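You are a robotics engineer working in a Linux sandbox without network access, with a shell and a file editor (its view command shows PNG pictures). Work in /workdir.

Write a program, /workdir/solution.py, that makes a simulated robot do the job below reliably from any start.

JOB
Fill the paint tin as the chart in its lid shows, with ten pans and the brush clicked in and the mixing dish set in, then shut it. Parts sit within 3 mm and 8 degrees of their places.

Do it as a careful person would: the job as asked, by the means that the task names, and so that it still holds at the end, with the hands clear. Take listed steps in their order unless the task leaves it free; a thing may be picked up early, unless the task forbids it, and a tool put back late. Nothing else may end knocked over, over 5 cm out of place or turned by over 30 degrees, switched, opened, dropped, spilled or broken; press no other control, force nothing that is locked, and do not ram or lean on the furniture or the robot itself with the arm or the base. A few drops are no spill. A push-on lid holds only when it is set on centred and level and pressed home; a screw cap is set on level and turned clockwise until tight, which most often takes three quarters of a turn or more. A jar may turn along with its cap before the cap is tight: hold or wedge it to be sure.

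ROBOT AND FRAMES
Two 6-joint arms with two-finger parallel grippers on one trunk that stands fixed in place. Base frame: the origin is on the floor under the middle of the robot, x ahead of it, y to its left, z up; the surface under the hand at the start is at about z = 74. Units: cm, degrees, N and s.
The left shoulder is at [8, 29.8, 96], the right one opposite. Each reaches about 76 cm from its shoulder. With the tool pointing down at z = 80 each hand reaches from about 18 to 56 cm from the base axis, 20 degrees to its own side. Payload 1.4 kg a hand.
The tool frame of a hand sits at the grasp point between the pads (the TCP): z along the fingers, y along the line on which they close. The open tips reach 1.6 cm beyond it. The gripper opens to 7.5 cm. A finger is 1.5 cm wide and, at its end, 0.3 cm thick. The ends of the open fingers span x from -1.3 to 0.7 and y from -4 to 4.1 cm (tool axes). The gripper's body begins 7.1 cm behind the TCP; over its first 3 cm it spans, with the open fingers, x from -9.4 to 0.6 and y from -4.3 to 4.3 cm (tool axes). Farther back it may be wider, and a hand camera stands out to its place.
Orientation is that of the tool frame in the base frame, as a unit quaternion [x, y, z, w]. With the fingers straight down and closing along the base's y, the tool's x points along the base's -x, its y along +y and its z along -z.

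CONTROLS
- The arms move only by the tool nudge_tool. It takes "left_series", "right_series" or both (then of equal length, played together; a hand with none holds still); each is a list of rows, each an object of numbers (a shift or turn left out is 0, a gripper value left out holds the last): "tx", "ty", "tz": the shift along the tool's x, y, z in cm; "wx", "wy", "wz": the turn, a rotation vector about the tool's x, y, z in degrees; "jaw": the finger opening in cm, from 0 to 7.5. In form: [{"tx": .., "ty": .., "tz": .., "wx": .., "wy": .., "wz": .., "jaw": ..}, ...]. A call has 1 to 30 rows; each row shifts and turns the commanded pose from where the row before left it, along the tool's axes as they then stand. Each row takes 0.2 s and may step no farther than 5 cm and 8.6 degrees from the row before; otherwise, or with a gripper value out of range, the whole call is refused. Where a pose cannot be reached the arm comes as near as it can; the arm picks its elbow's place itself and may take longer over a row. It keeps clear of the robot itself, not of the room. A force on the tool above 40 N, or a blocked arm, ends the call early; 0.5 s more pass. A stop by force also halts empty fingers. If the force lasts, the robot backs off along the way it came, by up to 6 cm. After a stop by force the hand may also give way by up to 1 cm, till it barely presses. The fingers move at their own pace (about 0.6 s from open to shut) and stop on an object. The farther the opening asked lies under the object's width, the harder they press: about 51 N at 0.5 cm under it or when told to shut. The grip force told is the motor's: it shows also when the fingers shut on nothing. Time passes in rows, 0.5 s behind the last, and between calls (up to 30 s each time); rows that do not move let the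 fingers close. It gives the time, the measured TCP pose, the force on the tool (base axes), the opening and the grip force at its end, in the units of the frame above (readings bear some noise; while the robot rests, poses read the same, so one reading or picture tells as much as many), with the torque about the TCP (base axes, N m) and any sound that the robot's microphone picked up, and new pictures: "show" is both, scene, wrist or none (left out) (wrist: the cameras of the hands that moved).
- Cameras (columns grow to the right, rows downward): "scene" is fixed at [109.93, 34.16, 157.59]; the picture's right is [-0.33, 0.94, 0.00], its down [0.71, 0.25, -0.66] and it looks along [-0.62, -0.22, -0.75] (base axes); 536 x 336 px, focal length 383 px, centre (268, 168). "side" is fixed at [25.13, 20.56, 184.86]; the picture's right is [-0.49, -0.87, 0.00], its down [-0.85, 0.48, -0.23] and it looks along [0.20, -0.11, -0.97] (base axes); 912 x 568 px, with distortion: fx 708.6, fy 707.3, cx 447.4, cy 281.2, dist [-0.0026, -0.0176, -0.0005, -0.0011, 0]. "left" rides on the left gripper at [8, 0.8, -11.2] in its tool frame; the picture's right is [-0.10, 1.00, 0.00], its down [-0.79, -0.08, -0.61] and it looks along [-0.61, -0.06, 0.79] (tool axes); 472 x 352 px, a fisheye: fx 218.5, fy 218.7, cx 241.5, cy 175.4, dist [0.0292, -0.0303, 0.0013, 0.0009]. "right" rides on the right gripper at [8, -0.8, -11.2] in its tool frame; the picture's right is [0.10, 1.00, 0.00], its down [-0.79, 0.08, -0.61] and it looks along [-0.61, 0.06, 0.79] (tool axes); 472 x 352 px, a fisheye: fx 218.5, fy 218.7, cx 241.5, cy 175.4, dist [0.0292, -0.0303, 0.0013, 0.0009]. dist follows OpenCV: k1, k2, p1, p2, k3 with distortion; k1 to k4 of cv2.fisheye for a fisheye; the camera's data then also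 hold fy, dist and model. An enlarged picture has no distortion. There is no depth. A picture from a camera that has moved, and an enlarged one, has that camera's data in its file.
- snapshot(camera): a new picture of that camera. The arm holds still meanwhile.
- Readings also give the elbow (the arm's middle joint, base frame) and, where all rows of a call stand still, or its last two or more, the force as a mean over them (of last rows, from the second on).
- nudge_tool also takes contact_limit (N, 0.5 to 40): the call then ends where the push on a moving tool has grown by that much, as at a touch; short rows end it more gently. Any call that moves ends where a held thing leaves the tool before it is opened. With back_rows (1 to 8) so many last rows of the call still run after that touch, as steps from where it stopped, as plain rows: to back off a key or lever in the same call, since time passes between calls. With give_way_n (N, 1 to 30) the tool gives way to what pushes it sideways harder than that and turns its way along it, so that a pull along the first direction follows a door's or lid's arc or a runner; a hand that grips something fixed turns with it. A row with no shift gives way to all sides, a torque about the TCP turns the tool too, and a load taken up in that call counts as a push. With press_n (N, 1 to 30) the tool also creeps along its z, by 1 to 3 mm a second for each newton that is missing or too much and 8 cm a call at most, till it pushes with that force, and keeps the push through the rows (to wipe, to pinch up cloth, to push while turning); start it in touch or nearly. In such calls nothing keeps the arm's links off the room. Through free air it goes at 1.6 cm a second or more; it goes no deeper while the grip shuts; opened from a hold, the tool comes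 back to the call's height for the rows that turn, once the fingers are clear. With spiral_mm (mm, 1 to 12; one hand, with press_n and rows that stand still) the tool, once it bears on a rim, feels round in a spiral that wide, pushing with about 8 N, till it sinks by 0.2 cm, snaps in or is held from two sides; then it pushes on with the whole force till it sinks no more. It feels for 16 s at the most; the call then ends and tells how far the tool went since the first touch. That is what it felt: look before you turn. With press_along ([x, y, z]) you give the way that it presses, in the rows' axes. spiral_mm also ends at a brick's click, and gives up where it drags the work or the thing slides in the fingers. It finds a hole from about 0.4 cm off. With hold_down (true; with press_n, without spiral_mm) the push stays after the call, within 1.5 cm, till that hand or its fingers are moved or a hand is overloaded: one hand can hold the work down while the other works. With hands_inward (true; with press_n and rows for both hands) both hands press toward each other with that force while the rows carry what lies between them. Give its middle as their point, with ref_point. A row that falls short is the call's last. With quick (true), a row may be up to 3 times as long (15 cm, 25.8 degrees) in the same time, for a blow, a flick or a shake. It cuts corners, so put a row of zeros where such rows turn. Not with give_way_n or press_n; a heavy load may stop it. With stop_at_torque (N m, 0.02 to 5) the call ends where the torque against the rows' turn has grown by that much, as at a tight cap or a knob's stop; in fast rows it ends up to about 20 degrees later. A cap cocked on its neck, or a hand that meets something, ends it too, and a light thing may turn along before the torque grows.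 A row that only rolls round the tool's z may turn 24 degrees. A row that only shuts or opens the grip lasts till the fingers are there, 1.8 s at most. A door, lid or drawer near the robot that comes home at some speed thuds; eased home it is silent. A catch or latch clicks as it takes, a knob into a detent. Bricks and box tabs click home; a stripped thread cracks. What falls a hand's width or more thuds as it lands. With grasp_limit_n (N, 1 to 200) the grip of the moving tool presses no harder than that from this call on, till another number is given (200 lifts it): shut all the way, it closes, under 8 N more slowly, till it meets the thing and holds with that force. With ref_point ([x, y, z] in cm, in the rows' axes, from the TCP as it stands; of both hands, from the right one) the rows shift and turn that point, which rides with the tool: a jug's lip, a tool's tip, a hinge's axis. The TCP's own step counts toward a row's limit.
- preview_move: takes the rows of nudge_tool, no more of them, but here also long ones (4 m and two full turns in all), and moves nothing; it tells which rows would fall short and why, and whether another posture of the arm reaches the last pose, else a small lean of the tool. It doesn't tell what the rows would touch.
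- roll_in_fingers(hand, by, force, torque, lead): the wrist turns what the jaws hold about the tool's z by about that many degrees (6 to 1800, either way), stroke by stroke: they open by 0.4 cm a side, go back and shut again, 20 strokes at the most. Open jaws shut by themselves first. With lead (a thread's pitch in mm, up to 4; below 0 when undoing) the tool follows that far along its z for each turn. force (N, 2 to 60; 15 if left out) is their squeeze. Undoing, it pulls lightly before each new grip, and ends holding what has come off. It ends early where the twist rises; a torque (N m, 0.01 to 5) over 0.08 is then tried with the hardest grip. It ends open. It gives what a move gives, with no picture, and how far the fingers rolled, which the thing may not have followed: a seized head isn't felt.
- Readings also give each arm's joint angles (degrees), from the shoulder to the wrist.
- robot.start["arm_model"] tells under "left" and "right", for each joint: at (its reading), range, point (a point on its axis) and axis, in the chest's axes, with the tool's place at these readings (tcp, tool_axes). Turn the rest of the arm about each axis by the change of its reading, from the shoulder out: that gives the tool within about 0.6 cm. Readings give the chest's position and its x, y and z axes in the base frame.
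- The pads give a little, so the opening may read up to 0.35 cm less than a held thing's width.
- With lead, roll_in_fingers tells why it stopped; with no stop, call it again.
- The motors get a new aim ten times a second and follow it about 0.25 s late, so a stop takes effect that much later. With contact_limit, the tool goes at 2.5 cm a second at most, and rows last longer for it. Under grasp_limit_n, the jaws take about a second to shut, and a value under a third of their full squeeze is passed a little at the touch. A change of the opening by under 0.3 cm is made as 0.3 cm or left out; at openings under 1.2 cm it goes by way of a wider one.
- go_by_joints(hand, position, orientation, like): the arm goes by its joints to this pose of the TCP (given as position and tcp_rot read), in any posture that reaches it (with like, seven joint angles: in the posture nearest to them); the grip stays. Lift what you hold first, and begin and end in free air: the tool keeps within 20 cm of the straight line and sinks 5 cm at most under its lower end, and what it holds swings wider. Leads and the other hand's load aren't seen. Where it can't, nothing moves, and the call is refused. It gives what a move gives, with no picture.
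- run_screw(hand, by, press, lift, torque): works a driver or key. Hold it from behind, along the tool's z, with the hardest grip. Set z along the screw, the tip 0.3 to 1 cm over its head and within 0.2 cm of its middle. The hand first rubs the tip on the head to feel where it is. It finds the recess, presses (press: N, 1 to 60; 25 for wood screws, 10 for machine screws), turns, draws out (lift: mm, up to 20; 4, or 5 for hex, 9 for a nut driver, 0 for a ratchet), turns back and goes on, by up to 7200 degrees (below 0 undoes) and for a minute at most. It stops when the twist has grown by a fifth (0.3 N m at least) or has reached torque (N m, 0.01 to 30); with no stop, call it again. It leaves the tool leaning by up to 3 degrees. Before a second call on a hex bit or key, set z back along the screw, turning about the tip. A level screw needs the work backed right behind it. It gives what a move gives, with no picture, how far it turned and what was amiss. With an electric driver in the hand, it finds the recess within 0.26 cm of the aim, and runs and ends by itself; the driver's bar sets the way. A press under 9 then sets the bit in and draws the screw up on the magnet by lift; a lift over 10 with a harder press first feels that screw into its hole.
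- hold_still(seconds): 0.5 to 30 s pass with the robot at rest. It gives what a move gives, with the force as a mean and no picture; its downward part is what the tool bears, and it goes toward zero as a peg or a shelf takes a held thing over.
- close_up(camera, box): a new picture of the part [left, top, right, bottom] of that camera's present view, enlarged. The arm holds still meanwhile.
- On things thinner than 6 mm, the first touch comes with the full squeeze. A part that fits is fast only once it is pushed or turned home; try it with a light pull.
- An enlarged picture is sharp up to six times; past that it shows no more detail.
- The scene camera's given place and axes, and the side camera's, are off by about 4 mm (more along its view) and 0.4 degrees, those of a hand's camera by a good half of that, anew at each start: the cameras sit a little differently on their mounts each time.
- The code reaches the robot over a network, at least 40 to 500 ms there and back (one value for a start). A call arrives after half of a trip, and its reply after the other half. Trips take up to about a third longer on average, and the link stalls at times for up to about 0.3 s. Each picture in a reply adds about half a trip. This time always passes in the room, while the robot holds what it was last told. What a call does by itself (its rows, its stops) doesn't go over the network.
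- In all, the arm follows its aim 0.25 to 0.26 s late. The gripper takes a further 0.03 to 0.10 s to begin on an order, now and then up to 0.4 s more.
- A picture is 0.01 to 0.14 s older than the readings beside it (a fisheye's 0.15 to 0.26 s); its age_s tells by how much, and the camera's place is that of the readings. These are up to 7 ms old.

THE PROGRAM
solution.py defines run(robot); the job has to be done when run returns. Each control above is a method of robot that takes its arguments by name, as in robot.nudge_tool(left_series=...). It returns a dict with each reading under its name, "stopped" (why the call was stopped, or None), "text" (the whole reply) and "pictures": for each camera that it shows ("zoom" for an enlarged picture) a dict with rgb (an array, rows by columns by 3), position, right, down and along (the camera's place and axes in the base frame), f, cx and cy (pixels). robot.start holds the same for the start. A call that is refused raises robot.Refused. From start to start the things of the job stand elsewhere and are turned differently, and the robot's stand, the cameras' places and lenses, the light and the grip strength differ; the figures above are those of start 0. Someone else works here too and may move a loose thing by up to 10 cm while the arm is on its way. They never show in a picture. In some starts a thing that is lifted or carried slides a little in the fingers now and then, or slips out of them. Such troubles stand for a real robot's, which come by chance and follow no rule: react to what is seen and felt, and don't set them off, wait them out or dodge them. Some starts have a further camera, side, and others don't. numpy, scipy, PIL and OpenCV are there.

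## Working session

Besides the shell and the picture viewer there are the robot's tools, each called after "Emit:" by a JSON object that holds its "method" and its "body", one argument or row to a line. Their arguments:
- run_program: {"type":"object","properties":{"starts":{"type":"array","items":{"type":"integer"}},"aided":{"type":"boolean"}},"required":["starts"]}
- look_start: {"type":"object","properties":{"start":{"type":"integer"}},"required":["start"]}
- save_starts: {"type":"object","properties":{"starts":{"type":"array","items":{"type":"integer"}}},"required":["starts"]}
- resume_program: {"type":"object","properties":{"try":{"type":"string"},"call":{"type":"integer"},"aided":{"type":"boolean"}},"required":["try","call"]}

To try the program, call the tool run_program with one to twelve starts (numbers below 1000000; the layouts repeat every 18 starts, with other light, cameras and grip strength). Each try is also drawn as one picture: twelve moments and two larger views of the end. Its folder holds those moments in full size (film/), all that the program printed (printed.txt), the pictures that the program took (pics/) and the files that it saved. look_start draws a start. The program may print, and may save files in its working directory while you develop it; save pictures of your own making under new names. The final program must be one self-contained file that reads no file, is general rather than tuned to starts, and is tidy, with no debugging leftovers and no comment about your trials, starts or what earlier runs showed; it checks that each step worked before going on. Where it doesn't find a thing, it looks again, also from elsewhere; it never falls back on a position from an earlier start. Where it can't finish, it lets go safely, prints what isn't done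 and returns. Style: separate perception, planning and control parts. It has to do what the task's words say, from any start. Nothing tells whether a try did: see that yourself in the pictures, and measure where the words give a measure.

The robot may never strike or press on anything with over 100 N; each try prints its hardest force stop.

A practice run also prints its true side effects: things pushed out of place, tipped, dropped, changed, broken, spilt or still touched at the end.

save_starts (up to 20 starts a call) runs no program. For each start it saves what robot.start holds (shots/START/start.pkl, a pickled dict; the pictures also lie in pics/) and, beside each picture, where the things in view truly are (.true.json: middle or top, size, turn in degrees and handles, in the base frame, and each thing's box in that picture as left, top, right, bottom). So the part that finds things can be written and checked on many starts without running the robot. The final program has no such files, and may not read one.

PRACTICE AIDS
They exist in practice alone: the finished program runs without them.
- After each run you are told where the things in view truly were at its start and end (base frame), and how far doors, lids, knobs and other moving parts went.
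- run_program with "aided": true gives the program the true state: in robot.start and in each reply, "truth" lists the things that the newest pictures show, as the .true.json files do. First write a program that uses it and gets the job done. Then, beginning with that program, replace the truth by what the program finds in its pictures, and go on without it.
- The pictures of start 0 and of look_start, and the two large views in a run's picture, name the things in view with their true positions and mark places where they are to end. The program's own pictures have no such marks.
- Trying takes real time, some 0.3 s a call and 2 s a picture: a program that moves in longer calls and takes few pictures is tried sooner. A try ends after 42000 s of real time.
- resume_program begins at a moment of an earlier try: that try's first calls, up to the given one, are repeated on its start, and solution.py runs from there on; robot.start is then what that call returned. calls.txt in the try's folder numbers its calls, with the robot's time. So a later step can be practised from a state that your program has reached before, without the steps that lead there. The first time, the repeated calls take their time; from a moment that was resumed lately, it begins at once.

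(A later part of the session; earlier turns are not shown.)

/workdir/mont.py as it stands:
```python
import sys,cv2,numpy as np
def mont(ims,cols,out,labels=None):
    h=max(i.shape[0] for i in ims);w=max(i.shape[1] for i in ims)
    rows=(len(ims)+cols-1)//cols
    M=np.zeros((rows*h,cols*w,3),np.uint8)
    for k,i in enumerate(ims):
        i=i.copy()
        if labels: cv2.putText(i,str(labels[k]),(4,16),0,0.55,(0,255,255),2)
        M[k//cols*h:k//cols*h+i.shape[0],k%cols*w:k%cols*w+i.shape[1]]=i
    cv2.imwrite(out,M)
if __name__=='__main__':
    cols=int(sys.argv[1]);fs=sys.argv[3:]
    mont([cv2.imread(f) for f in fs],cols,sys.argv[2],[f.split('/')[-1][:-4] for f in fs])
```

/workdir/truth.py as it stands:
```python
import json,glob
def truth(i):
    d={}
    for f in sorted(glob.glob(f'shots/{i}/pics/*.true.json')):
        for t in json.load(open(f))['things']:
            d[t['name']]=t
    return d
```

```bash
cd /workdir; cat src/a_geom.py src/b_edges.py
```

```text
import copy
import itertools

import cv2
import numpy as np
from scipy import ndimage
from scipy.optimize import linear_sum_assignment
from scipy.spatial.transform import Rotation

# =============================================================================
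# Geometry: poses are 4x4 matrices in cm, angles are in degrees
# =============================================================================

UP = np.array([0.0, 0.0, 1.0])
GAMMA = 1.6


def pose(rotation=None, position=None):
    m = np.eye(4)
    if rotation is not None:
        m[:3, :3] = rotation
    if position is not None:
        m[:3, 3] = position
    return m


def shift(x=0.0, y=0.0, z=0.0):
    return pose(position=[x, y, z])


def turn(vector):
    """Rotation matrix of a rotation vector."""
    return cv2.Rodrigues(np.radians(np.asarray(vector, float)))[0]


def spin(x=0.0, y=0.0, z=0.0):
    return pose(turn([x, y, z]))


def turn_vector(rotation):
    return Rotation.from_matrix(rotation[:3, :3]).as_rotvec(degrees=True)


def inverse(m):
    return pose(m[:3, :3].T, -m[:3, :3].T @ m[:3, 3])


def apply(m, points):
    return np.asarray(points, float) @ m[:3, :3].T + m[:3, 3]


def moved(m, step):
    """The pose after a small step (shift, turn) along its own axes."""
    return m @ pose(turn(step[3:6]), step[:3])


def step_between(a, b):
    """The step (shift, turn) along the axes of a that leads to b."""
    d = inverse(a) @ b
    return np.r_[d[:3, 3], turn_vector(d)]


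def unit(v):
    v = np.asarray(v, float)
    return v / np.maximum(np.linalg.norm(v, axis=-1, keepdims=True), 1e-12)


def length(v):
    return float(np.linalg.norm(v))


def wrap(angle, period=360.0):
    return (angle + period / 2) % period - period / 2


def heading(v):
    return float(np.degrees(np.arctan2(v[1], v[0])))


def angle_between(a, b):
    return float(np.degrees(np.arccos(np.clip(unit(a) @ unit(b), -1, 1))))


class View:
    """A picture together with its camera's place and lens."""

    def __init__(self, picture):
        self.rgb = np.asarray(picture["rgb"])
        axes = np.column_stack([picture["right"], picture["down"], picture["along"]])
        u, _, vt = np.linalg.svd(axes)
        self.pose = pose(u @ vt, picture["position"])
        self.focal = np.array([picture["f"], picture.get("fy", picture["f"])], float)
        self.centre = np.array([picture["cx"], picture["cy"]], float) - 0.5
        self.fisheye = picture.get("model") == "fisheye"
        self.dist = np.asarray(picture["dist"], float) if "dist" in picture else None
        self.size = np.array(self.rgb.shape[1::-1])
        self.whiteness = (self.rgb.min(axis=2).astype(np.float32) / 255) ** GAMMA
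        self.cover = np.zeros(self.rgb.shape[:2], np.uint8)

    @property
    def position(self):
        return self.pose[:3, 3]

    def project(self, points):
        """Pixels of points given in the base frame."""
        p = (np.asarray(points, float) - self.pose[:3, 3]) @ self.pose[:3, :3]
        if self.fisheye:
            r = np.maximum(np.hypot(p[..., 0], p[..., 1]), 1e-9)
            theta = np.arctan2(r, p[..., 2])
            t2, k = np.minimum(theta, 1.35) ** 2, self.dist
            bent = theta * (1 + t2 * (k[0] + t2 * (k[1] + t2 * (k[2] + t2 * k[3]))))
            flat = p[..., :2] * (bent / r)[..., None]
        else:
            flat = p[..., :2] / np.maximum(p[..., 2:], 1e-3)
            if self.dist is not None:
                k1, k2, p1, p2, k3 = self.dist
                x, y = flat[..., 0], flat[..., 1]
                r2 = np.minimum(x * x + y * y, 1.5)
                gain = 1 + r2 * (k1 + r2 * (k2 + r2 * k3))
                flat = np.stack([x * gain + 2 * p1 * x * y + p2 * (r2 + 2 * x * x),
                                 y * gain + p1 * (r2 + 2 * y * y) + 2 * p2 * x * y], -1)
        return flat * self.focal + self.centre

    def rays(self, pixels):
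        """Unit directions in the base frame through the given pixels."""
        pixels = np.asarray(pixels, float)
        flat = ((pixels - self.centre) / self.focal).reshape(-1, 2)
        if self.fisheye:
            bent = np.maximum(np.linalg.norm(flat, axis=1), 1e-9)
            theta, k = bent.copy(), self.dist
            for _ in range(8):
                t2 = np.minimum(theta, 1.35) ** 2
                theta = bent / (1 + t2 * (k[0] + t2 * (k[1] + t2 * (k[2] + t2 * k[3]))))
            local = np.column_stack([flat * (np.sin(theta) / bent)[:, None], np.cos(theta)])
        else:
            if self.dist is not None:
                flat = cv2.undistortPoints(flat[:, None], np.eye(3), self.dist)[:, 0]
            local = unit(np.column_stack([flat, np.ones(len(flat))]))
        return (local @ self.pose[:3, :3].T).reshape(pixels.shape[:-1] + (3,))

    def scale_at(self, point):
        """Pixels per cm round a point."""
        ray = unit(point - self.position)
        across = unit(np.cross(ray, self.pose[:3, 1]))
        pixels = self.project(point + 0.01 * np.array([0 * ray, across, np.cross(ray, across)]))
        return float(np.sqrt(abs(np.linalg.det(pixels[1:] - pixels[0]))) / 0.01)

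    def in_channel(self, image):
        """The same view, with another measure (0 to 1) in place of whiteness."""
        other = copy.copy(self)
        other.whiteness = np.clip(image, 0, 1).astype(np.float32)
        return other

    def onto_plane(self, pixels, plane):
        """Where the rays through the pixels meet the xy plane of a pose."""
        rays = self.rays(pixels)
        normal = plane[:3, 2]
        reach = (plane[:3, 3] - self.position) @ normal / (rays @ normal)
        return self.position + rays * reach[..., None]

    def shows(self, pixels, margin=2.0):
        inside = np.all((pixels >= margin) & (pixels <= self.size - 1 - margin), axis=-1)
        if self.fisheye:
            inside &= np.linalg.norm(pixels - self.centre, axis=-1) < 1.0 * self.focal[0]
        return inside

    @staticmethod
    def sample(image, pixels):
        """Interpolated values of a one-channel image at the given pixels."""
        at = np.moveaxis(np.asarray(pixels, float), -1, 0)[::-1]
        return ndimage.map_coordinates(image, at, np.float32, 1, "nearest")

    def colours(self, pixels):
        return np.stack([self.sample(self.rgb[..., c], pixels) for c in range(3)], -1)

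    def covered(self, pixels):
        """Which pixels are marked as hidden by the hand or by what it holds."""
        return self.sample(self.cover, pixels) > 0

    def in_sight(self, points):
        pixels = self.project(points)
        ahead = (np.asarray(points) - self.position) @ self.pose[:3, 2] > 0
        return ahead & self.shows(pixels) & ~self.covered(pixels)

    def plan_view(self, plane, x_range, y_range, cell):
        """The xy plane of a pose redrawn to scale (columns: x, rows: y), and where it is seen."""
        xs = np.arange(x_range[0], x_range[1], cell)
        ys = np.arange(y_range[0], y_range[1], cell)
        grid = np.stack([*np.meshgrid(xs, ys), np.zeros((len(ys), len(xs)))], -1)
        pixels = self.project(apply(plane, grid)).astype(np.float32)
        image = cv2.remap(self.rgb, pixels[..., 0], pixels[..., 1], cv2.INTER_LINEAR)
        return image, self.shows(pixels) & ~self.covered(pixels)

# =============================================================================
# Perception: fitting the edges of a known shape to pictures
# =============================================================================


class Edges:
    """Points along a model's edges, each with its tangent and the way to its whiter side."""

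    def __init__(self, rows=None):
        self.rows = np.zeros((0, 10)) if rows is None else rows

    def add(self, start, end, whiter, count, weight=1.0):
        start, end = np.asarray(start, float), np.asarray(end, float)
        rows = np.empty((count, 10))
        rows[:, :3] = start + np.outer((np.arange(count) + 0.5) / count, end - start)
        rows[:, 3:6], rows[:, 6:9], rows[:, 9] = unit(end - start), whiter, weight
        self.rows = np.vstack([self.rows, rows])

    def placed(self, m):
        rows = self.rows.copy()
        rows[:, :3] = apply(m, rows[:, :3])
        rows[:, 3:6] = rows[:, 3:6] @ m[:3, :3].T
        rows[:, 6:9] = rows[:, 6:9] @ m[:3, :3].T
        return Edges(rows)

    def only(self, keep):
        return Edges(self.rows[keep])

    def __add__(self, other):
        return Edges(np.vstack([self.rows, other.rows]))

    @property
    def points(self):
        return self.rows[:, :3]


def rectangle_sides(centre, half_x, half_y, trim):
    """Start, end and outward direction of the four sides of a level rectangle."""
    centre = np.asarray(centre, float)
    for sign in (-1, 1):
        out = np.array([sign, 0.0, 0.0])
        run = np.array([0.0, half_y - trim, 0.0])
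        yield centre + out * half_x - run, centre + out * half_x + run, out
        out = np.array([0.0, sign, 0.0])
        run = np.array([half_x - trim, 0.0, 0.0])
        yield centre + out * half_y - run, centre + out * half_y + run, out


def search_edges(view, pixels, normals, reach):
    """Along each normal, the offset and contrast of the best step up in whiteness."""
    offsets = np.arange(-reach - 3, reach + 3.01, 0.5)
    spots = pixels[:, None] + normals[:, None] * offsets[:, None]
    side = np.column_stack([-normals[:, 1], normals[:, 0]])[:, None]
    profile = sum(view.sample(view.whiteness, spots + side * k) for k in (-1, 0, 1)) / 3
    slope = ndimage.gaussian_filter1d(profile, 1.3, axis=1, order=1, mode="nearest")
    peak = np.zeros(slope.shape, bool)
    peak[:, 6:-6] = (slope[:, 6:-6] >= slope[:, 5:-7]) & (slope[:, 6:-6] > slope[:, 7:-5])
    score = np.where(peak, slope * np.exp(-0.5 * (offsets / reach) ** 2), -1.0)
    rows, best = np.arange(len(pixels)), np.clip(score.argmax(1), 6, len(offsets) - 7)
    a, b, c = (slope[rows, best + k] for k in (-1, 0, 1))
    fine = np.clip(0.5 * (a - c) / np.minimum(a - 2 * b + c, -1e-6), -1, 1)
    dark, light = (255 * profile[rows, best + k] ** (1 / GAMMA) for k in (-3, 3))
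    contrast = np.where(score[rows, best] > 0, (light - dark) / (light + dark + 30), 0.0)
    return offsets[best] + 0.5 * fine, contrast


def match_edges(view, edges, reach):
    """Which edge points are in sight, where the picture has them, their normals and weights."""
    pixels = view.project(edges.points)
    tangents = unit(view.project(edges.points + 0.01 * edges.rows[:, 3:6]) - pixels)
    normals = np.column_stack([-tangents[:, 1], tangents[:, 0]])
    whiter = view.project(edges.points + 0.01 * edges.rows[:, 6:9]) - pixels
    normals *= np.where(np.sum(normals * whiter, 1) < 0, -1.0, 1.0)[:, None]
    seen = view.shows(pixels, 4) & ~view.covered(pixels) & (edges.rows[:, 9] > 0)
    if not seen.any():
        return seen, np.zeros((0, 2)), np.zeros((0, 2)), np.zeros(0)
    offsets, contrast = search_edges(view, pixels[seen], normals[seen], reach)
    weights = np.clip((contrast - 0.04) / 0.1, 0, 1) * edges.rows[seen, 9]
    return seen, pixels[seen] + normals[seen] * offsets[:, None], normals[seen], weights


class Fit:
    """The outcome of fit_edges."""

    def __init__(self, model_pose, extra, share, count, covariance):
        self.pose, self.extra, self.share, self.count = model_pose, extra, share, count
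        self.covariance = covariance

    def doubt(self, point=(0.0, 0.0, 0.0)):
        """The standard deviation, in cm, of the place of a point of the model."""
        x, y, z = point
        lever = np.radians([[0, z, -y], [-z, 0, x], [y, -x, 0]])
        jacobian = np.hstack([np.eye(3), lever])
        return float(np.sqrt(np.trace(jacobian @ self.covariance[:6, :6] @ jacobian.T)))


def fit_edges(sights, guess, spread, reaches, extra=()):
    """Refine a model's pose, and its further parameters, on its edges in pictures.

    sights pairs each view with a function of (eye, extra) that gives the Edges seen from eye, in
    the model's frame. spread holds how far shift, turn and extra may stray from the guess;
    reaches the search widths, in cm.
    """
    spread, extra = np.asarray(spread, float), np.asarray(extra, float)
    x = np.zeros(len(spread))
    for reach in reaches:
        current = moved(guess, x)
        matches = []
        for view, model in sights:
            eye = apply(inverse(current), view.position)
            edges = model(eye, extra + x[6:])
            width = np.clip(reach * view.scale_at(apply(current, edges.points.mean(0))), 1.5, 60.0)
            seen, spots, normals, weights = match_edges(view, edges.placed(current), width)
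            points = edges.points[seen]
            drifts = [model(eye, extra + x[6:] + 0.01 * e).points[seen] - points
                      for e in np.eye(len(extra))]
            drifts = np.reshape(drifts, (len(extra), len(points), 3)) / 0.01
            matches.append((view, points, drifts, spots, normals, weights, width))
        base = x[6:].copy()

        def misses(x):
            m = moved(guess, x)
            return np.concatenate([
                np.sum((view.project(apply(m, points + np.tensordot(x[6:] - base, drifts, 1)))
                        - spots) * normals, 1)
                for view, points, drifts, spots, normals, _, _ in matches])

        weights = np.concatenate([m[5] for m in matches])
        widths = np.concatenate([np.full(len(m[5]), m[6]) for m in matches])
        miss = misses(x)
        jacobian = np.column_stack([(misses(x + 1e-3 * e) - miss) / 1e-3 for e in np.eye(len(x))])
        step = np.zeros(len(x))
        for softness in (0.6, 0.4, 0.3, 0.3):
            noise = softness * widths
            w = weights / (1 + ((miss + jacobian @ step) / noise) ** 2) ** 2 / noise ** 2
            normal = jacobian.T @ (jacobian * w[:, None]) + np.diag(spread ** -2)
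            step = -np.linalg.solve(normal, jacobian.T @ (w * miss) + x / spread ** 2)
        x = x + step
    agree = (np.abs(misses(x)) < np.maximum(0.9, 0.4 * widths)) & (weights > 0.1)
    return Fit(moved(guess, x), extra + x[6:], agree.sum() / max(len(agree), 1), int(agree.sum()),
               np.linalg.inv(normal))
```

```bash
cd /workdir; cat src/c_shapes.py src/d_find.py
```

```text
# =============================================================================
# Perception: the shapes of the tin, the parts and the fingers
# =============================================================================

# Tin frame: origin under the middle of its base, x toward the dish, y toward the lid.
TIN_HALF = np.array([8.9, 5.9])
TIN_FLOOR, RIB_TOP, CLIP_TOP, TIN_RIM, CHART_Z = 0.3, 0.6, 1.1, 1.3, 0.475
LID_Y = 11.81
CELLS = [(-6.8 + 2.2 * i, y) for y in (2.7, -2.7) for i in range(5)]
HINGE = shift(0, 5.9, TIN_RIM)

# Part frames: origin in the middle, y along the length, z up when seated.
PAN_HALF = np.array([0.95, 1.5, 0.5])
PAINT_HALF = np.array([0.85, 1.4])
DISH_HALF = np.array([1.5, 4.2, 0.55])
BRUSH_HALF = np.array([0.45, 5.2, 0.45])

TIP_Z = 1.6


def lid_frame(raised):
    """Carries the flat-open lid, in the tin's frame, to where it is when raised by an angle."""
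    return HINGE @ spin(x=raised) @ inverse(HINGE)


def chart_edges():
    edges = Edges()
    for x, y in CELLS:
        for a, b, out in rectangle_sides([x - 0.01, LID_Y + y, CHART_Z], 0.902, 1.695, 0.25):
            edges.add(a, b, out, 5 if out[0] else 3)
    return edges


CHART_EDGES = chart_edges()


def tray_edges(eye, centre, half_x, half_y, free_slope):
    """The border of a tray's white floor, where the tray's own wall does not hide it."""
    edges = Edges()
    for a, b, out in rectangle_sides(centre, half_x, half_y, 0.8):
        slope = (eye - a) @ out / max(eye[2] - a[2], 1e-3)
        edges.add(a, b, -out, 30 if out[0] else 44, float(slope < free_slope))
    return edges


def tin_edges(eye, extra):
    """The open tin; extra holds how far the lid is raised."""
    lid = lid_frame(extra[0])
    lid_eye = apply(inverse(lid), eye)
    chart = CHART_EDGES + tray_edges(lid_eye, [0, LID_Y, CHART_Z], 8.32, 5.313, 0.25)
    return tray_edges(eye, [0, 0, TIN_FLOOR], 8.595, 5.586, 0.05) + chart.placed(lid)


def block_edges(eye, half, taper, radii, density):
    """The outline of a white block against darker surroundings.

    The block narrows downward by taper a side; radii round its bottom, upright and top edges.
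    """
    def corner(signs):
        inset = taper * (signs[2] < 0)
        return np.array(signs) * (half - [inset, inset, 0])

    def normal(axis, sign):
        return unit(np.eye(3)[axis] * sign - UP * (taper / half[2] / 2 if axis < 2 else 0))

    edges = Edges()
    for axis in range(3):
        a, b = (axis + 1) % 3, (axis + 2) % 3
        for sign_a, sign_b in itertools.product((-1, 1), repeat=2):
            signs = np.ones(3)
            signs[a], signs[b] = sign_a, sign_b
            start, end = corner(signs - 2 * np.eye(3)[axis]), corner(signs)
            middle, faces = (start + end) / 2, (normal(a, sign_a), normal(b, sign_b))
            if ((eye - middle) @ faces[0] > 0) == ((eye - middle) @ faces[1] > 0):
                continue
            run = (end - start) / 2 - 0.25 * unit(end - start)
            out = unit(np.cross(middle - eye, run))
            out *= np.sign(out @ middle)
            middle += radii[1 if axis == 2 else 1 + int(signs[2])] * (out - faces[0] - faces[1])
            edges.add(middle - run, middle + run, -out, max(3, round(density * half[axis])))
    return edges


def top_edges(eye, half, count):
    """Where a block's bright top meets the darker sides that face the eye."""
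    edges = Edges()
    for a, b, out in rectangle_sides([0, 0, half[2]], half[0] - 0.01, half[1] - 0.01, 0.25):
        if eye[2] > half[2] and (eye - a) @ out > 1.0:
            edges.add(a, b, -out, count, 0.5)
    return edges


def paint_edges(eye, far_side=True):
    """The border of a pan's paint against the bright rim."""
    edges = Edges()
    for a, b, out in rectangle_sides([0, 0, PAN_HALF[2]], *PAINT_HALF, 0.2):
        beyond = (eye - a) @ out
        if eye[2] > PAN_HALF[2] and (far_side or beyond > -5.0):
            offset = 0.019 * out if beyond > 0 else 0.004 * out + 0.008 * UP
            edges.add(a + offset, b + offset, out, 18 if out[0] else 12)
    return edges


def pan_outline(eye, extra=()):
    return block_edges(eye, PAN_HALF, 0.034, (0.1, 0.15, 0.02), 10)


def pan_edges(eye, extra=()):
    return pan_outline(eye) + paint_edges(eye) + top_edges(eye, PAN_HALF, 10)


def held_pan_edges(eye, extra=()):
    """The edges of a held pan that neither the fingers nor their shade spoil."""
    outline = pan_outline(eye)
    level, low = np.abs(outline.rows[:, 5]) < 0.5, outline.points[:, 2] < 0
    facing = np.abs(outline.rows[:, 3:6] @ unit(eye)) < 0.35
    return paint_edges(eye, far_side=False) + outline.only(level & low & facing)


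DP=dict(taper=.03,rb=.1,r=.15,rt=.08,hx=1.5,hy=4.2,hz=.55)
def dish_edges(eye, extra=()):
    return block_edges(eye, np.array([DP['hx'],DP['hy'],DP['hz']]), DP['taper'], (DP['rb'], DP['r'], DP['rt']), 7)


def cone_edges(eye, start, end, count):
    """The outline of a stretch of the brush, between two (place along it, radius) pairs."""
    edges = Edges()
    axis = np.array([0.0, 1.0, 0.0])
    toward = unit(eye * [1, 0, 1])
    across = np.cross(axis, toward)
    (y0, r0), (y1, r1) = start, end
    for sign in (-1, 1):
        edges.add(axis * (y0 + 0.15) + sign * r0 * across, axis * (y1 - 0.15) + sign * r1 * across,
                  -sign * across, count)
    return edges


def ring_edges(eye, place, radius, inward):
    """The middle of the ring round the brush at a place along it, as the eye sees it."""
    edges = Edges()
    axis = np.array([0.0, 1.0, 0.0])
    toward = unit(eye * [1, 0, 1])
    across = np.cross(axis, toward)
    middle = axis * place + 0.95 * radius * toward
    edges.add(middle - 0.5 * radius * across, middle + 0.5 * radius * across, inward * axis, 6, 2.0)
    return edges


BP=dict(y0=-4.7,r0=.45,y1=1.8,r1=.39,y2=3.4,r2=.3,yb=-5.2,rb=.3)
def handle_edges(eye, extra=()):
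    butt = ring_edges(eye, BP['yb'], BP['rb'] * (1 if eye[1] > -BRUSH_HALF[1] else -1), 1)
    return cone_edges(eye, (BP['y0'],BP['r0']), (BP['y1'],BP['r1']), 24) + ring_edges(eye, BP['y1'],BP['r1'], -1) + butt


def ferrule_edges(eye, extra=()):
    return cone_edges(eye, (BP['y1'],BP['r1']), (BP['y2'],BP['r2']), 8) + ring_edges(eye, BP['y2'],BP['r2'], -1)


def finger_edges(jaw, eye):
    """The outline of the two fingertips in the tool's frame."""
    edges = Edges()
    for side in (-1, 1):
        def outer(up):
            return [0.6, side * (jaw / 2 + 0.271 + 0.178 * up), TIP_Z - up]

        def inner(x, up):
            return [x, side * (jaw / 2 + 0.015 + 0.016 * up), TIP_Z - up]

        edges.add(outer(0.3), outer(1.8), [0, side, 0], 12)
        edges.add([0.6, side * (jaw / 2 + 0.03), 1.467], [0.6, side * (jaw / 2 + 0.1), 1.467], UP, 2, 3)
        if jaw / 2 - side * eye[1] > 0.6:
            edges.add(inner(-1.002, 0.3), inner(-2.943, 3.0), [0, -side, 0], 14)
            edges.add(inner(0.4, 0.0), inner(-0.55, 0.0), [0, -side, 0], 5)
    return edges


def finger_section(side, jaw, up):
    """The corners of a finger's cross-section, so far above its tip, in the tool's frame."""
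    thickness = 0.28 + 0.18 * min(up, 2.8) + 0.55 * max(up - 2.8, 0.0)
    return [[x, side * (jaw / 2 + y), TIP_Z - up]
            for x in (0.62, -0.75 - 0.75 * up) for y in (0.0, thickness)]


def box_corners(half):
    return np.array(list(itertools.product((-1, 1), repeat=3))) * half


def cover_solid(view, corners, margin):
    """Mark in a view the pixels that a convex solid hides, with a margin in cm."""
    pairs = np.array(list(itertools.combinations(corners, 2)))
    points = np.concatenate([pairs[:, 0] * t + pairs[:, 1] * (1 - t) for t in np.linspace(0, 1, 5)])
    hull = cv2.convexHull(np.clip(view.project(points), -4000, 4000).astype(np.int32))
    width = margin * view.scale_at(view.position + 12.0 * view.pose[:3, 2])
    cv2.fillConvexPoly(view.cover, hull, 1)
    cv2.polylines(view.cover, [hull], True, 1, max(1, int(2 * width)))


def cover_hand(view, tool, jaw, margin):
    """Mark in a hand camera's view what the hand itself hides."""
    for side in (-1, 1):
        for low, high in ((0.0, 2.8), (2.8, 8.7)):
            corners = finger_section(side, jaw, low) + finger_section(side, jaw, high)
            cover_solid(view, apply(tool, corners), margin)
    cover_solid(view, apply(tool @ shift(-4.4, 0, -8.5), box_corners([5.2, 5.6, 1.5])), margin)
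# =============================================================================
# Perception: finding the tin
# =============================================================================


def tin_template(cell):
    """How white the open tin is from above, about its hinge, with zero mean."""
    x, y = np.meshgrid(np.arange(-9.0, 9.01, cell), np.arange(-12.0, 12.01, cell) + 5.9)
    white = np.zeros(x.shape, np.float32)
    white[(np.abs(x) < 8.45) & (np.abs(y) < 5.45)] = 0.8
    white[(np.abs(x) < 8.3) & (np.abs(y - LID_Y) < 5.3)] = 1.0
    for cell_x, cell_y in CELLS:
        white[(np.abs(x - cell_x) < 0.9) & (np.abs(y - LID_Y - cell_y) < 1.7)] = 0.1
    white -= ndimage.gaussian_filter(white, 1.5 / cell, mode="constant", cval=0.35)
    return white - white.mean()


def search_tin(view, guess, span, turns, cell):
    """The pose near the guess, within a span and by one of the turns, that looks most like the tin."""
    template = tin_template(cell)
    best, best_pose = -np.inf, guess
    for angle in turns:
        hinge = guess @ shift(y=5.9) @ spin(z=angle)
        x_range, y_range = (-9.0 - span, 9.01 + span), (-12.0 - span, 12.01 + span)
        image, seen = view.plan_view(hinge @ shift(z=0.5), x_range, y_range, cell)
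        white, seen = image.min(axis=2).astype(np.float32), seen.astype(np.float32)
        blurred = [cv2.GaussianBlur(a, (0, 0), 1.5 / cell) for a in (white * seen, seen)]
        detail = (white - blurred[0] / (blurred[1] + 1e-3)) * seen
        _, score, _, spot = cv2.minMaxLoc(cv2.matchTemplate(detail, template, cv2.TM_CCORR))
        if score > best:
            best, best_pose = score, hinge @ shift(spot[0] * cell - span, spot[1] * cell - span - 5.9)
    return best_pose


def fit_tin(view, guess, raised=0.0, reaches=(0.6, 0.45, 0.3, 0.2, 0.12, 0.1)):
    return fit_edges([(view, tin_edges)], guess, [2, 2, 2, 6, 6, 6, 2], reaches, [raised])


def shows_tin(fit):
    return fit.share > 0.6 and fit.count > 80


def find_tin(view, guess, span, any_turn=False):
    """The fit of the open tin within a span of the guess, or None."""
    if any_turn:
        guess, span = search_tin(view, guess, span, np.arange(0, 360, 8), 0.5), 1.5
    fit = fit_tin(view, search_tin(view, guess, span, (-8, -4, 0, 4, 8), 0.25))
    return fit if shows_tin(fit) else None
```

```bash
cd /workdir; cat src/e_parts.py; cat t12.py; cat dev.py; cat calib.py
```

```text
# =============================================================================
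# Perception: finding the parts and telling their colours
# =============================================================================

# Each paint's colour as a share of the white beside it.
PAINTS = {"yellow": (1.0, 0.85, 0.14), "orange": (1.0, 0.55, 0.14), "red": (0.86, 0.12, 0.17),
          "pink": (0.98, 0.46, 0.73), "purple": (0.5, 0.23, 0.71), "blue": (0.18, 0.36, 0.8),
          "teal": (0.08, 0.69, 0.72), "green": (0.26, 0.66, 0.15), "brown": (0.54, 0.3, 0.12),
          "black": (0.13, 0.13, 0.14), "grey": (0.62, 0.65, 0.68), "white": (1.0, 1.0, 0.98)}
GLARES = np.linspace(0.0, 0.4, 9)


class Part:
    """A part as last seen. A pan whose paint is not in sight has the name "blank"."""

    def __init__(self, name, part_pose, share=1.0):
        self.name, self.pose, self.share = name, part_pose, share

    @property
    def position(self):
        return self.pose[:3, 3]

    @property
    def half(self):
        return half_size(self.name)


def half_size(name):
    return {"dish": DISH_HALF, "brush": BRUSH_HALF}.get(name, PAN_HALF)


def colour_costs(colour):
    """How badly each paint explains a colour, allowing for shade and for glare."""
    costs = []
    for paint in PAINTS.values():
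        options = (np.array(paint) ** 2 + GLARES[:, None] ** 2) ** 0.5
        gains = options @ colour / np.sum(options ** 2, 1)
        misses = np.linalg.norm(options * gains[:, None] - colour, axis=1)
        costs.append(np.min((misses / 0.07) ** 2 + (np.log(gains + 1e-3) / 0.17) ** 2 + (GLARES / 0.25) ** 2))
    return np.array(costs)


def face_points(half_x, half_y, z):
    x, y = np.meshgrid(np.linspace(-half_x, half_x, 5), np.linspace(-half_y, half_y, 7))
    return np.column_stack([x.ravel(), y.ravel(), np.full(x.size, z)])


def paint_name(view, pan):
    """The name of the paint in a pan at this pose."""
    paint = np.median(view.colours(view.project(apply(pan, face_points(0.55, 1.1, 0.47)))), 0)
    rim = np.concatenate([np.linspace(a, b, 8) for a, b, _ in rectangle_sides([0, 0, 0.5], 0.9, 1.45, 0.2)])
    white = view.colours(view.project(apply(pan, rim)))
    white = white[np.argsort(white.sum(1))[len(white) // 2:]].mean(0)
    return list(PAINTS)[int(np.argmin(colour_costs(paint / np.maximum(white, 1.0))))]


def read_chart(view, tin, raised):
    """The paint that the chart shows for each of CELLS; None if it is not all in sight."""
    costs = []
    for x, y in CELLS:
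        patch = tin @ lid_frame(raised) @ shift(x, LID_Y + y, CHART_Z)
        inside = apply(patch, face_points(0.55, 1.2, 0.0))
        beside = apply(patch @ shift(y=np.sign(y) * 2.05), face_points(0.6, 0.05, 0.0))
        seen = view.in_sight(inside), view.in_sight(beside)
        if min(seen[0].mean(), seen[1].mean()) < 0.4:
            return None
        colour, white = (np.median(view.colours(view.project(points[keep])), 0)
                         for points, keep in zip((inside, beside), seen))
        costs.append(colour_costs(colour / np.maximum(white, 1.0)))
    cells, paints = linear_sum_assignment(costs)
    return [list(PAINTS)[i] for i in paints] if np.array(costs)[cells, paints].max() < 25 else None


def paint_outlines(view, scale):
    """Corners of four-sided patches, as large as a pan's paint, that a white rim encloses."""
    white = cv2.GaussianBlur(view.rgb.min(axis=2), (0, 0), 0.7).astype(np.float32)
    size = int(0.8 * scale) | 1
    white /= cv2.blur(cv2.dilate(white, np.ones((size, size))), (size, size)) + 1.0
    rgb = cv2.GaussianBlur(view.rgb, (0, 0), 0.7).astype(np.float32)
    greyness = rgb.min(axis=2) / (rgb.max(axis=2) + 15.0)
    masks = [white < level for level in (0.35, 0.45, 0.55, 0.65, 0.73, 0.8, 0.87)]
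    masks += [greyness < level for level in (0.35, 0.5, 0.65)]
    found = []
    for mask in masks:
        for contour in cv2.findContours(mask.astype(np.uint8), cv2.RETR_LIST, cv2.CHAIN_APPROX_SIMPLE)[0]:
            area = -cv2.contourArea(contour, oriented=True)
            if not 0.6 < area / scale ** 2 < 9.0:
                continue
            hull = cv2.convexHull(contour)
            if area < 0.88 * cv2.contourArea(hull) or len(hull) < 4:
                continue
            corners = cv2.approxPolyN(hull, 4).reshape(-1, 2).astype(np.float32)
            if (area > 0.88 * cv2.contourArea(corners) and view.shows(corners).all()
                    and all(length(corners.mean(0) - c.mean(0)) > 0.1 * scale for c in found)):
                found.append(corners)
    return found


def poses_from_outline(view, corners):
    """The poses of a pan that put its paint's corners at these pixels."""
    rays = view.rays(corners)
    ahead = unit(rays.mean(0))
    across = unit(np.cross(view.pose[:3, 1], ahead))
    camera = pose(np.column_stack([across, np.cross(ahead, across), ahead]), view.position)
    rays = rays @ camera[:3, :3]
    flat = rays[:, :2] / rays[:, 2:]
    if cv2.contourArea(flat.astype(np.float32), oriented=True) > 0:
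        flat = flat[::-1]
    model = np.array([[1, 1, 0], [-1, 1, 0], [-1, -1, 0], [1, -1, 0]]) * np.r_[PAINT_HALF, 0]
    poses = []
    for first in (0, 1):
        _, turns, shifts, _ = cv2.solvePnPGeneric(model, np.roll(flat, first, 0), np.eye(3), None,
                                                  flags=cv2.SOLVEPNP_IPPE)
        poses += [camera @ pose(cv2.Rodrigues(r)[0], t.ravel()) @ shift(z=-PAN_HALF[2])
                  for r, t in zip(turns, shifts) if np.isfinite(r).all()]
    return poses


def fit_block(view, model, guess, reaches=(0.15, 0.1, 0.06, 0.04, 0.03)):
    return fit_edges([(view, model)], guess, [1, 1, 1, 15, 15, 15], reaches)


def at_height(view, part_pose, height):
    """Whether a part's distance suits a part that lies at about this height."""
    return abs(part_pose[2, 3] - height) < 1.0 + 0.09 * length(part_pose[:3, 3] - view.position)


def find_pans(view, near):
    """The pans whose paint shows in an enlarged picture of the surroundings of a point."""
    parts = []
    for corners in paint_outlines(view, view.scale_at(near)):
        fits = [fit_block(view, pan_edges, guess) for guess in poses_from_outline(view, corners)
                if abs(guess[2, 3] - near[2]) < 0.25 * length(near - view.position)]
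        parts += [Part(paint_name(view, fit.pose), fit.pose, fit.share + 0.1 * (fit.pose[2, 2] - 1))
                  for fit in fits if fit.count > 60 and at_height(view, fit.pose, near[2])]
    return best_apart([part for part in parts if part.share > 0.55])


def best_apart(parts):
    """Of parts that claim the same place, the ones that fit best."""
    kept = []
    for part in sorted(parts, key=lambda part: -part.share):
        if all(length((part.position - other.position)[:2]) > 1.4 for other in kept):
            kept.append(part)
    return kept


def patches(view, mask, height, least):
    """Middle, yaw of the short side and sizes of the patches of a mask, laid on a level plane."""
    found = []
    for contour in cv2.findContours(mask.astype(np.uint8), cv2.RETR_EXTERNAL, cv2.CHAIN_APPROX_SIMPLE)[0]:
        points = view.onto_plane(contour[:, 0], shift(z=height))[:, :2].astype(np.float32)
        if len(points) > 3 and cv2.contourArea(points) > least:
            middle, (a, b), yaw = cv2.minAreaRect(points)
            found.append((np.r_[middle, height], yaw if a < b else yaw + 90, min(a, b), max(a, b)))
    return found


def white_patches(view, near):
    white = cv2.GaussianBlur(view.rgb.min(axis=2), (0, 0), 1.5).astype(np.float32)
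    ground, top = np.median(white[view.cover == 0]), np.percentile(white, 99.8)
    masks = [cv2.morphologyEx((white > ground + level * (top - ground)).astype(np.uint8), cv2.MORPH_OPEN,
                              np.ones((5, 5))) for level in (0.3, 0.6)]
    return [patch for mask in masks for patch in patches(view, mask, near[2] + 0.3, 1.2)]


COARSE = (0.7, 0.5, 0.35, 0.2, 0.1, 0.06, 0.04)


def find_blocks(view, near, known):
    """The dish, and pans whose paint does not show, among the white patches of a picture."""
    parts = []
    for middle, yaw, short, long in white_patches(view, near):
        if any(length((middle - part.position)[:2]) < 1.4 for part in known):
            continue
        flat = pose(turn([0, 0, yaw]), middle - 0.3 * UP)
        if 7.0 < long < 11.0 and 2.0 < short < 5.0:
            fit = fit_block(view, dish_edges, flat, COARSE)
            if fit.share > 0.6 and fit.count > 50 and at_height(view, fit.pose, near[2]):
                parts.append(Part("dish", fit.pose, fit.share))
        elif long < 5.0:
            for lie in (spin(), spin(y=90), spin(y=-90), spin(x=90), spin(x=90, z=0) @ spin(y=90)):
                guess = flat @ lie
                model = pan_outline if lie[2, 2] > 0.5 else pan_edges
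                fit = fit_edges([(view, model)], guess, [0.7, 0.7, 0.7, 6, 6, 6], COARSE[1:])
                if fit.share > 0.6 and fit.count > 25 and at_height(view, fit.pose, near[2]):
                    painted = model is pan_edges and apply(inverse(fit.pose), view.position)[2] > 2.0
                    parts.append(Part(paint_name(view, fit.pose) if painted else "blank", fit.pose, fit.share))
    return best_apart(parts)


def brush_sights(view):
    """The view measured by the handle's red and by the ferrule's gold, each with its edges."""
    r, g, b = np.moveaxis(view.rgb.astype(np.float32), 2, 0)
    red = (r - 2.2 * g + 0.8 * np.minimum(b, g)) / (r + 20)
    gold = (g - 0.5 * r - 0.8 * b) / (g + 30)
    return [(view.in_channel(red / 0.6), handle_edges), (view.in_channel(gold / 0.25 + 0.3), ferrule_edges)]


def find_brush(view, near):
    """The brush, as a list of one or none."""
    sights = brush_sights(view)
    size = int(0.35 * view.scale_at(near)) | 1
    red = cv2.morphologyEx((sights[0][0].whiteness > 0.5).astype(np.uint8), cv2.MORPH_CLOSE, np.ones((size, size)))
    parts = []
    for middle, yaw, short, long in patches(view, red, near[2] + 0.4, 2.0):
        if 5.0 < long < 9.0 and short < 1.8:
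            for flip in (0, 180):
                guess = pose(turn([0, 0, yaw + flip]), middle) @ shift(y=1.7)
                fit = fit_edges(sights, guess, [1, 1, 1, 4, 0.01, 8], COARSE[1:])
                parts.append(Part("brush", fit.pose, fit.share))
    return [max(parts, key=lambda part: part.share)] if any(part.share > 0.55 for part in parts) else []


def find_parts(view, near):
    """All the parts in an enlarged picture of the surroundings of a point."""
    pans = find_pans(view, near)
    return pans + find_blocks(view, near, pans) + find_brush(view, near)
from dev import *
import time
miss=[];err={};wrong=[];items={'dish':[],'brush':[]}
t0=time.time()
short=lambda n:{'mixing':'dish','pocket':'brush'}.get(n.split()[0],n.split()[0])
for s,L,tr in survey_logs():
    T={short(k):t for k,t in tr.items() if 'pan' in k or 'dish' in k or 'pocket' in k}
    for l in L:
        if l['tag']=='zoom' and 'tin' not in l['name'].split():
            n=short(l['name']); v=unkeep(l); c=np.array(T[n]['centre']); ps=find_parts(v,np.r_[c[:2],75.3])
            for p in ps:
                t=T.get('white' if p.name=='blank' else p.name)
                if t is None or length(p.position-t['centre'])>4.5: wrong.append((s,p.name,round(p.share,2),p.position.round(1).tolist(),min(T,key=lambda k:length(p.position-T[k]['centre'])))); continue
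                k=p.name if p.name in('dish','brush','blank') else 'pan'
                if k in items: items[k].append((v,p.pose,p.share))
                err.setdefault(k,[]).append(np.r_[p.position-t['centre'],wrap(heading(p.pose[:3,int(k=='brush')])-t['yaw'],180*(1+(k=='brush'))),angle_between(p.pose[:3,2],UP)-t.get('tilt',0),p.share])
            box=apply(pose(turn([0,0,T[n]['yaw']+90*(n=='brush')]),c),box_corners(half_size(n)+.9))
            if not any(p.name==n or (n=='white' and p.name=='blank') for p in ps) and v.in_sight(box).all(): miss.append((s,n,v.rgb))
print(time.time()-t0,[m[:2] for m in miss],'\nWRONG',wrong)
for k,e in err.items(): print(k,len(e),'\n',np.percentile(e,[0,5,50,95,100],axis=0))
pickle.dump({k:[(dict(v.__dict__),T,s) for v,T,s in i] for k,i in items.items()},open('v/items.pkl','wb'))
mont([m[2][::2,::2,::-1] for m in miss],8,'v/m.png',[f'{m[0]} {m[1]}' for m in miss])
import sys,pickle,json,glob
for f in sorted(glob.glob('/workdir/src/[a-w]_*.py')): exec(compile(open(f).read(),f,'exec'))
from mont import mont
from truth import truth
np.set_printoptions(precision=3,suppress=True,linewidth=200)
def loadpic(f):
    d=json.load(open(f[:-4]+'.json')); d['rgb']=cv2.imread(f)[:,:,::-1].copy(); return d
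def save(name,rgb): cv2.imwrite('/workdir/v/'+name+'.png',np.ascontiguousarray(rgb[:,:,::-1]))
def meas(r,h): return pose(Rotation.from_quat(r[h+'_tcp_rot']).as_matrix(),r[h+'_position'])
def draw(v,edges,S=2,im=None,col=(255,0,0),rad=16):
    if im is None: im=cv2.resize(v.rgb,None,fx=S,fy=S,interpolation=cv2.INTER_CUBIC)
    px=v.project(edges.points); ok=v.shows(px)&~v.covered(px)&(edges.rows[:,9]>0)
    for p in (px[ok]+.5)*S-.5: cv2.circle(im,tuple((p*16).astype(int)),rad,col,-1,cv2.LINE_AA,4)
    return im
def drawfit(v,model,f,**k): return draw(v,model(apply(inverse(f.pose),v.position),f.extra).placed(f.pose),**k)
def plot(series,w=500,h=300,title=''):
    im=np.full((h,w,3),255,np.uint8)
    X=np.concatenate([s[0] for s in series]);Y=np.concatenate([s[1] for s in series])
    x0,x1,y0,y1=X.min(),X.max()+1e-9,Y.min(),Y.max()+1e-9
    f=lambda x,y:np.column_stack([50+(np.asarray(x)-x0)/(x1-x0)*(w-60),h-25-(np.asarray(y)-y0)/(y1-y0)*(h-45)]).astype(int)
    for t in np.linspace(0,1,5):
        p=f([x0+t*(x1-x0)],[y0+t*(y1-y0)])[0]
        cv2.line(im,(p[0],20),(p[0],h-25),(220,220,220));cv2.line(im,(50,p[1]),(w-10,p[1]),(220,220,220))
        cv2.putText(im,f'{x0+t*(x1-x0):.2f}',(p[0]-20,h-8),0,.4,(0,0,0));cv2.putText(im,f'{y0+t*(y1-y0):.2f}',(2,p[1]+4),0,.4,(0,0,0))
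    for s,c in zip(series,[(200,0,0),(0,0,200),(0,150,0),(0,150,200),(150,0,150),(100,100,0)]*3):
        P=f(s[0],s[1]); cv2.polylines(im,[P],False,c,1,cv2.LINE_AA)
        for p in P: cv2.circle(im,tuple(p),2,c,-1)
    cv2.putText(im,title,(55,14),0,.5,(0,0,0))
    return im
MOUNT=np.array([[-0.097, -0.7872, -0.609, 7.9408], [0.9953, -0.0768, -0.0592, 0.7652], [-0.0002, -0.6118, 0.791, -11.153], [0.0, 0.0, 0.0, 1.0]])
_u,_,_vt=np.linalg.svd(MOUNT[:3,:3]);MOUNT[:3,:3]=_u@_vt
def tint(v,im):
    m=cv2.resize(v.cover,im.shape[1::-1],interpolation=cv2.INTER_NEAREST)>0
    im=im.copy(); im[m]=(im[m]*.6+np.array([0,100,0])).astype(np.uint8); return im
def unkeep(l):
    rgb=cv2.imdecode(l['png'],1)
    v=View(dict(rgb=rgb,right=[1,0,0],down=[0,1,0],along=[0,0,1],position=[0,0,0],f=1,cx=0,cy=0)); v.__dict__.update(l['view']); v.cover=cv2.imdecode(l['cover'],0); return v
def runlog(n): return pickle.load(open(glob.glob(f'/workdir/runs/{n:03d}_*')[0]+'/log.pkl','rb'))
def survey_logs():
    for d in sorted(glob.glob('/workdir/runs/01[12]_*')):
        L=pickle.load(open(d+'/log.pkl','rb')); yield int(d.split('start')[1]),L[:-1],L[-1]['truth']
from dev import *
def calibrate(items,model,PP,keys,reaches,sig=.05,verbose=True):
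    """items: [view,pose]"""
    for reach in reaches:
        M=[]
        for v,T in items:
            eye=apply(inverse(T),v.position); e=model(eye,())
            seen,spots,n,w=match_edges(v,e.placed(T),max(1.5,reach*v.focal[0]/length(eye)))
            dr=[]
            for k in keys:
                PP[k]+=1e-5; dr.append((model(eye,()).points[seen]-e.points[seen])/1e-5); PP[k]-=1e-5
            M.append((v,T,e.points[seen],np.array(dr),spots,n,w))
        nk=len(keys);N=nk+6*len(items); x=np.zeros(N)
        Js=[];rs=[];ws=[]
        for i,(v,T,pts,dr,spots,n,w) in enumerate(M):
            f=lambda a:np.sum((v.project(apply(moved(T,a[nk:]),pts+np.tensordot(a[:nk],dr,1)))-spots)*n,1)
            r0=f(np.zeros(nk+6)); J=np.zeros((len(r0),N))
            for j,e in enumerate(np.eye(nk+6)): J[:,j if j<nk else j+6*i]=(f(e*1e-4)-r0)/1e-4
            Js.append(J);rs.append(r0);ws.append(w)
        J=np.vstack(Js);r0=np.concatenate(rs);w0=np.concatenate(ws)
        for s in (2,1,.7,.5,.5):
            w=w0/(1+((r0+J@x)/s)**2)
            H=J.T@(J*w[:,None])+np.diag([(.3/sig)**2]*nk+[1e-3]*(N-nk)); x=-np.linalg.solve(H,J.T@(w*r0))
        for j,k in enumerate(keys): PP[k]+=x[j]
        for i,it in enumerate(items): it[1]=moved(it[1],x[nk+6*i:][:6])
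    r=(r0+J@x)[w0>.3]
    print({k:round(float(v),3) for k,v in PP.items()},'res',np.percentile(abs(r),[50,75,90]))
```

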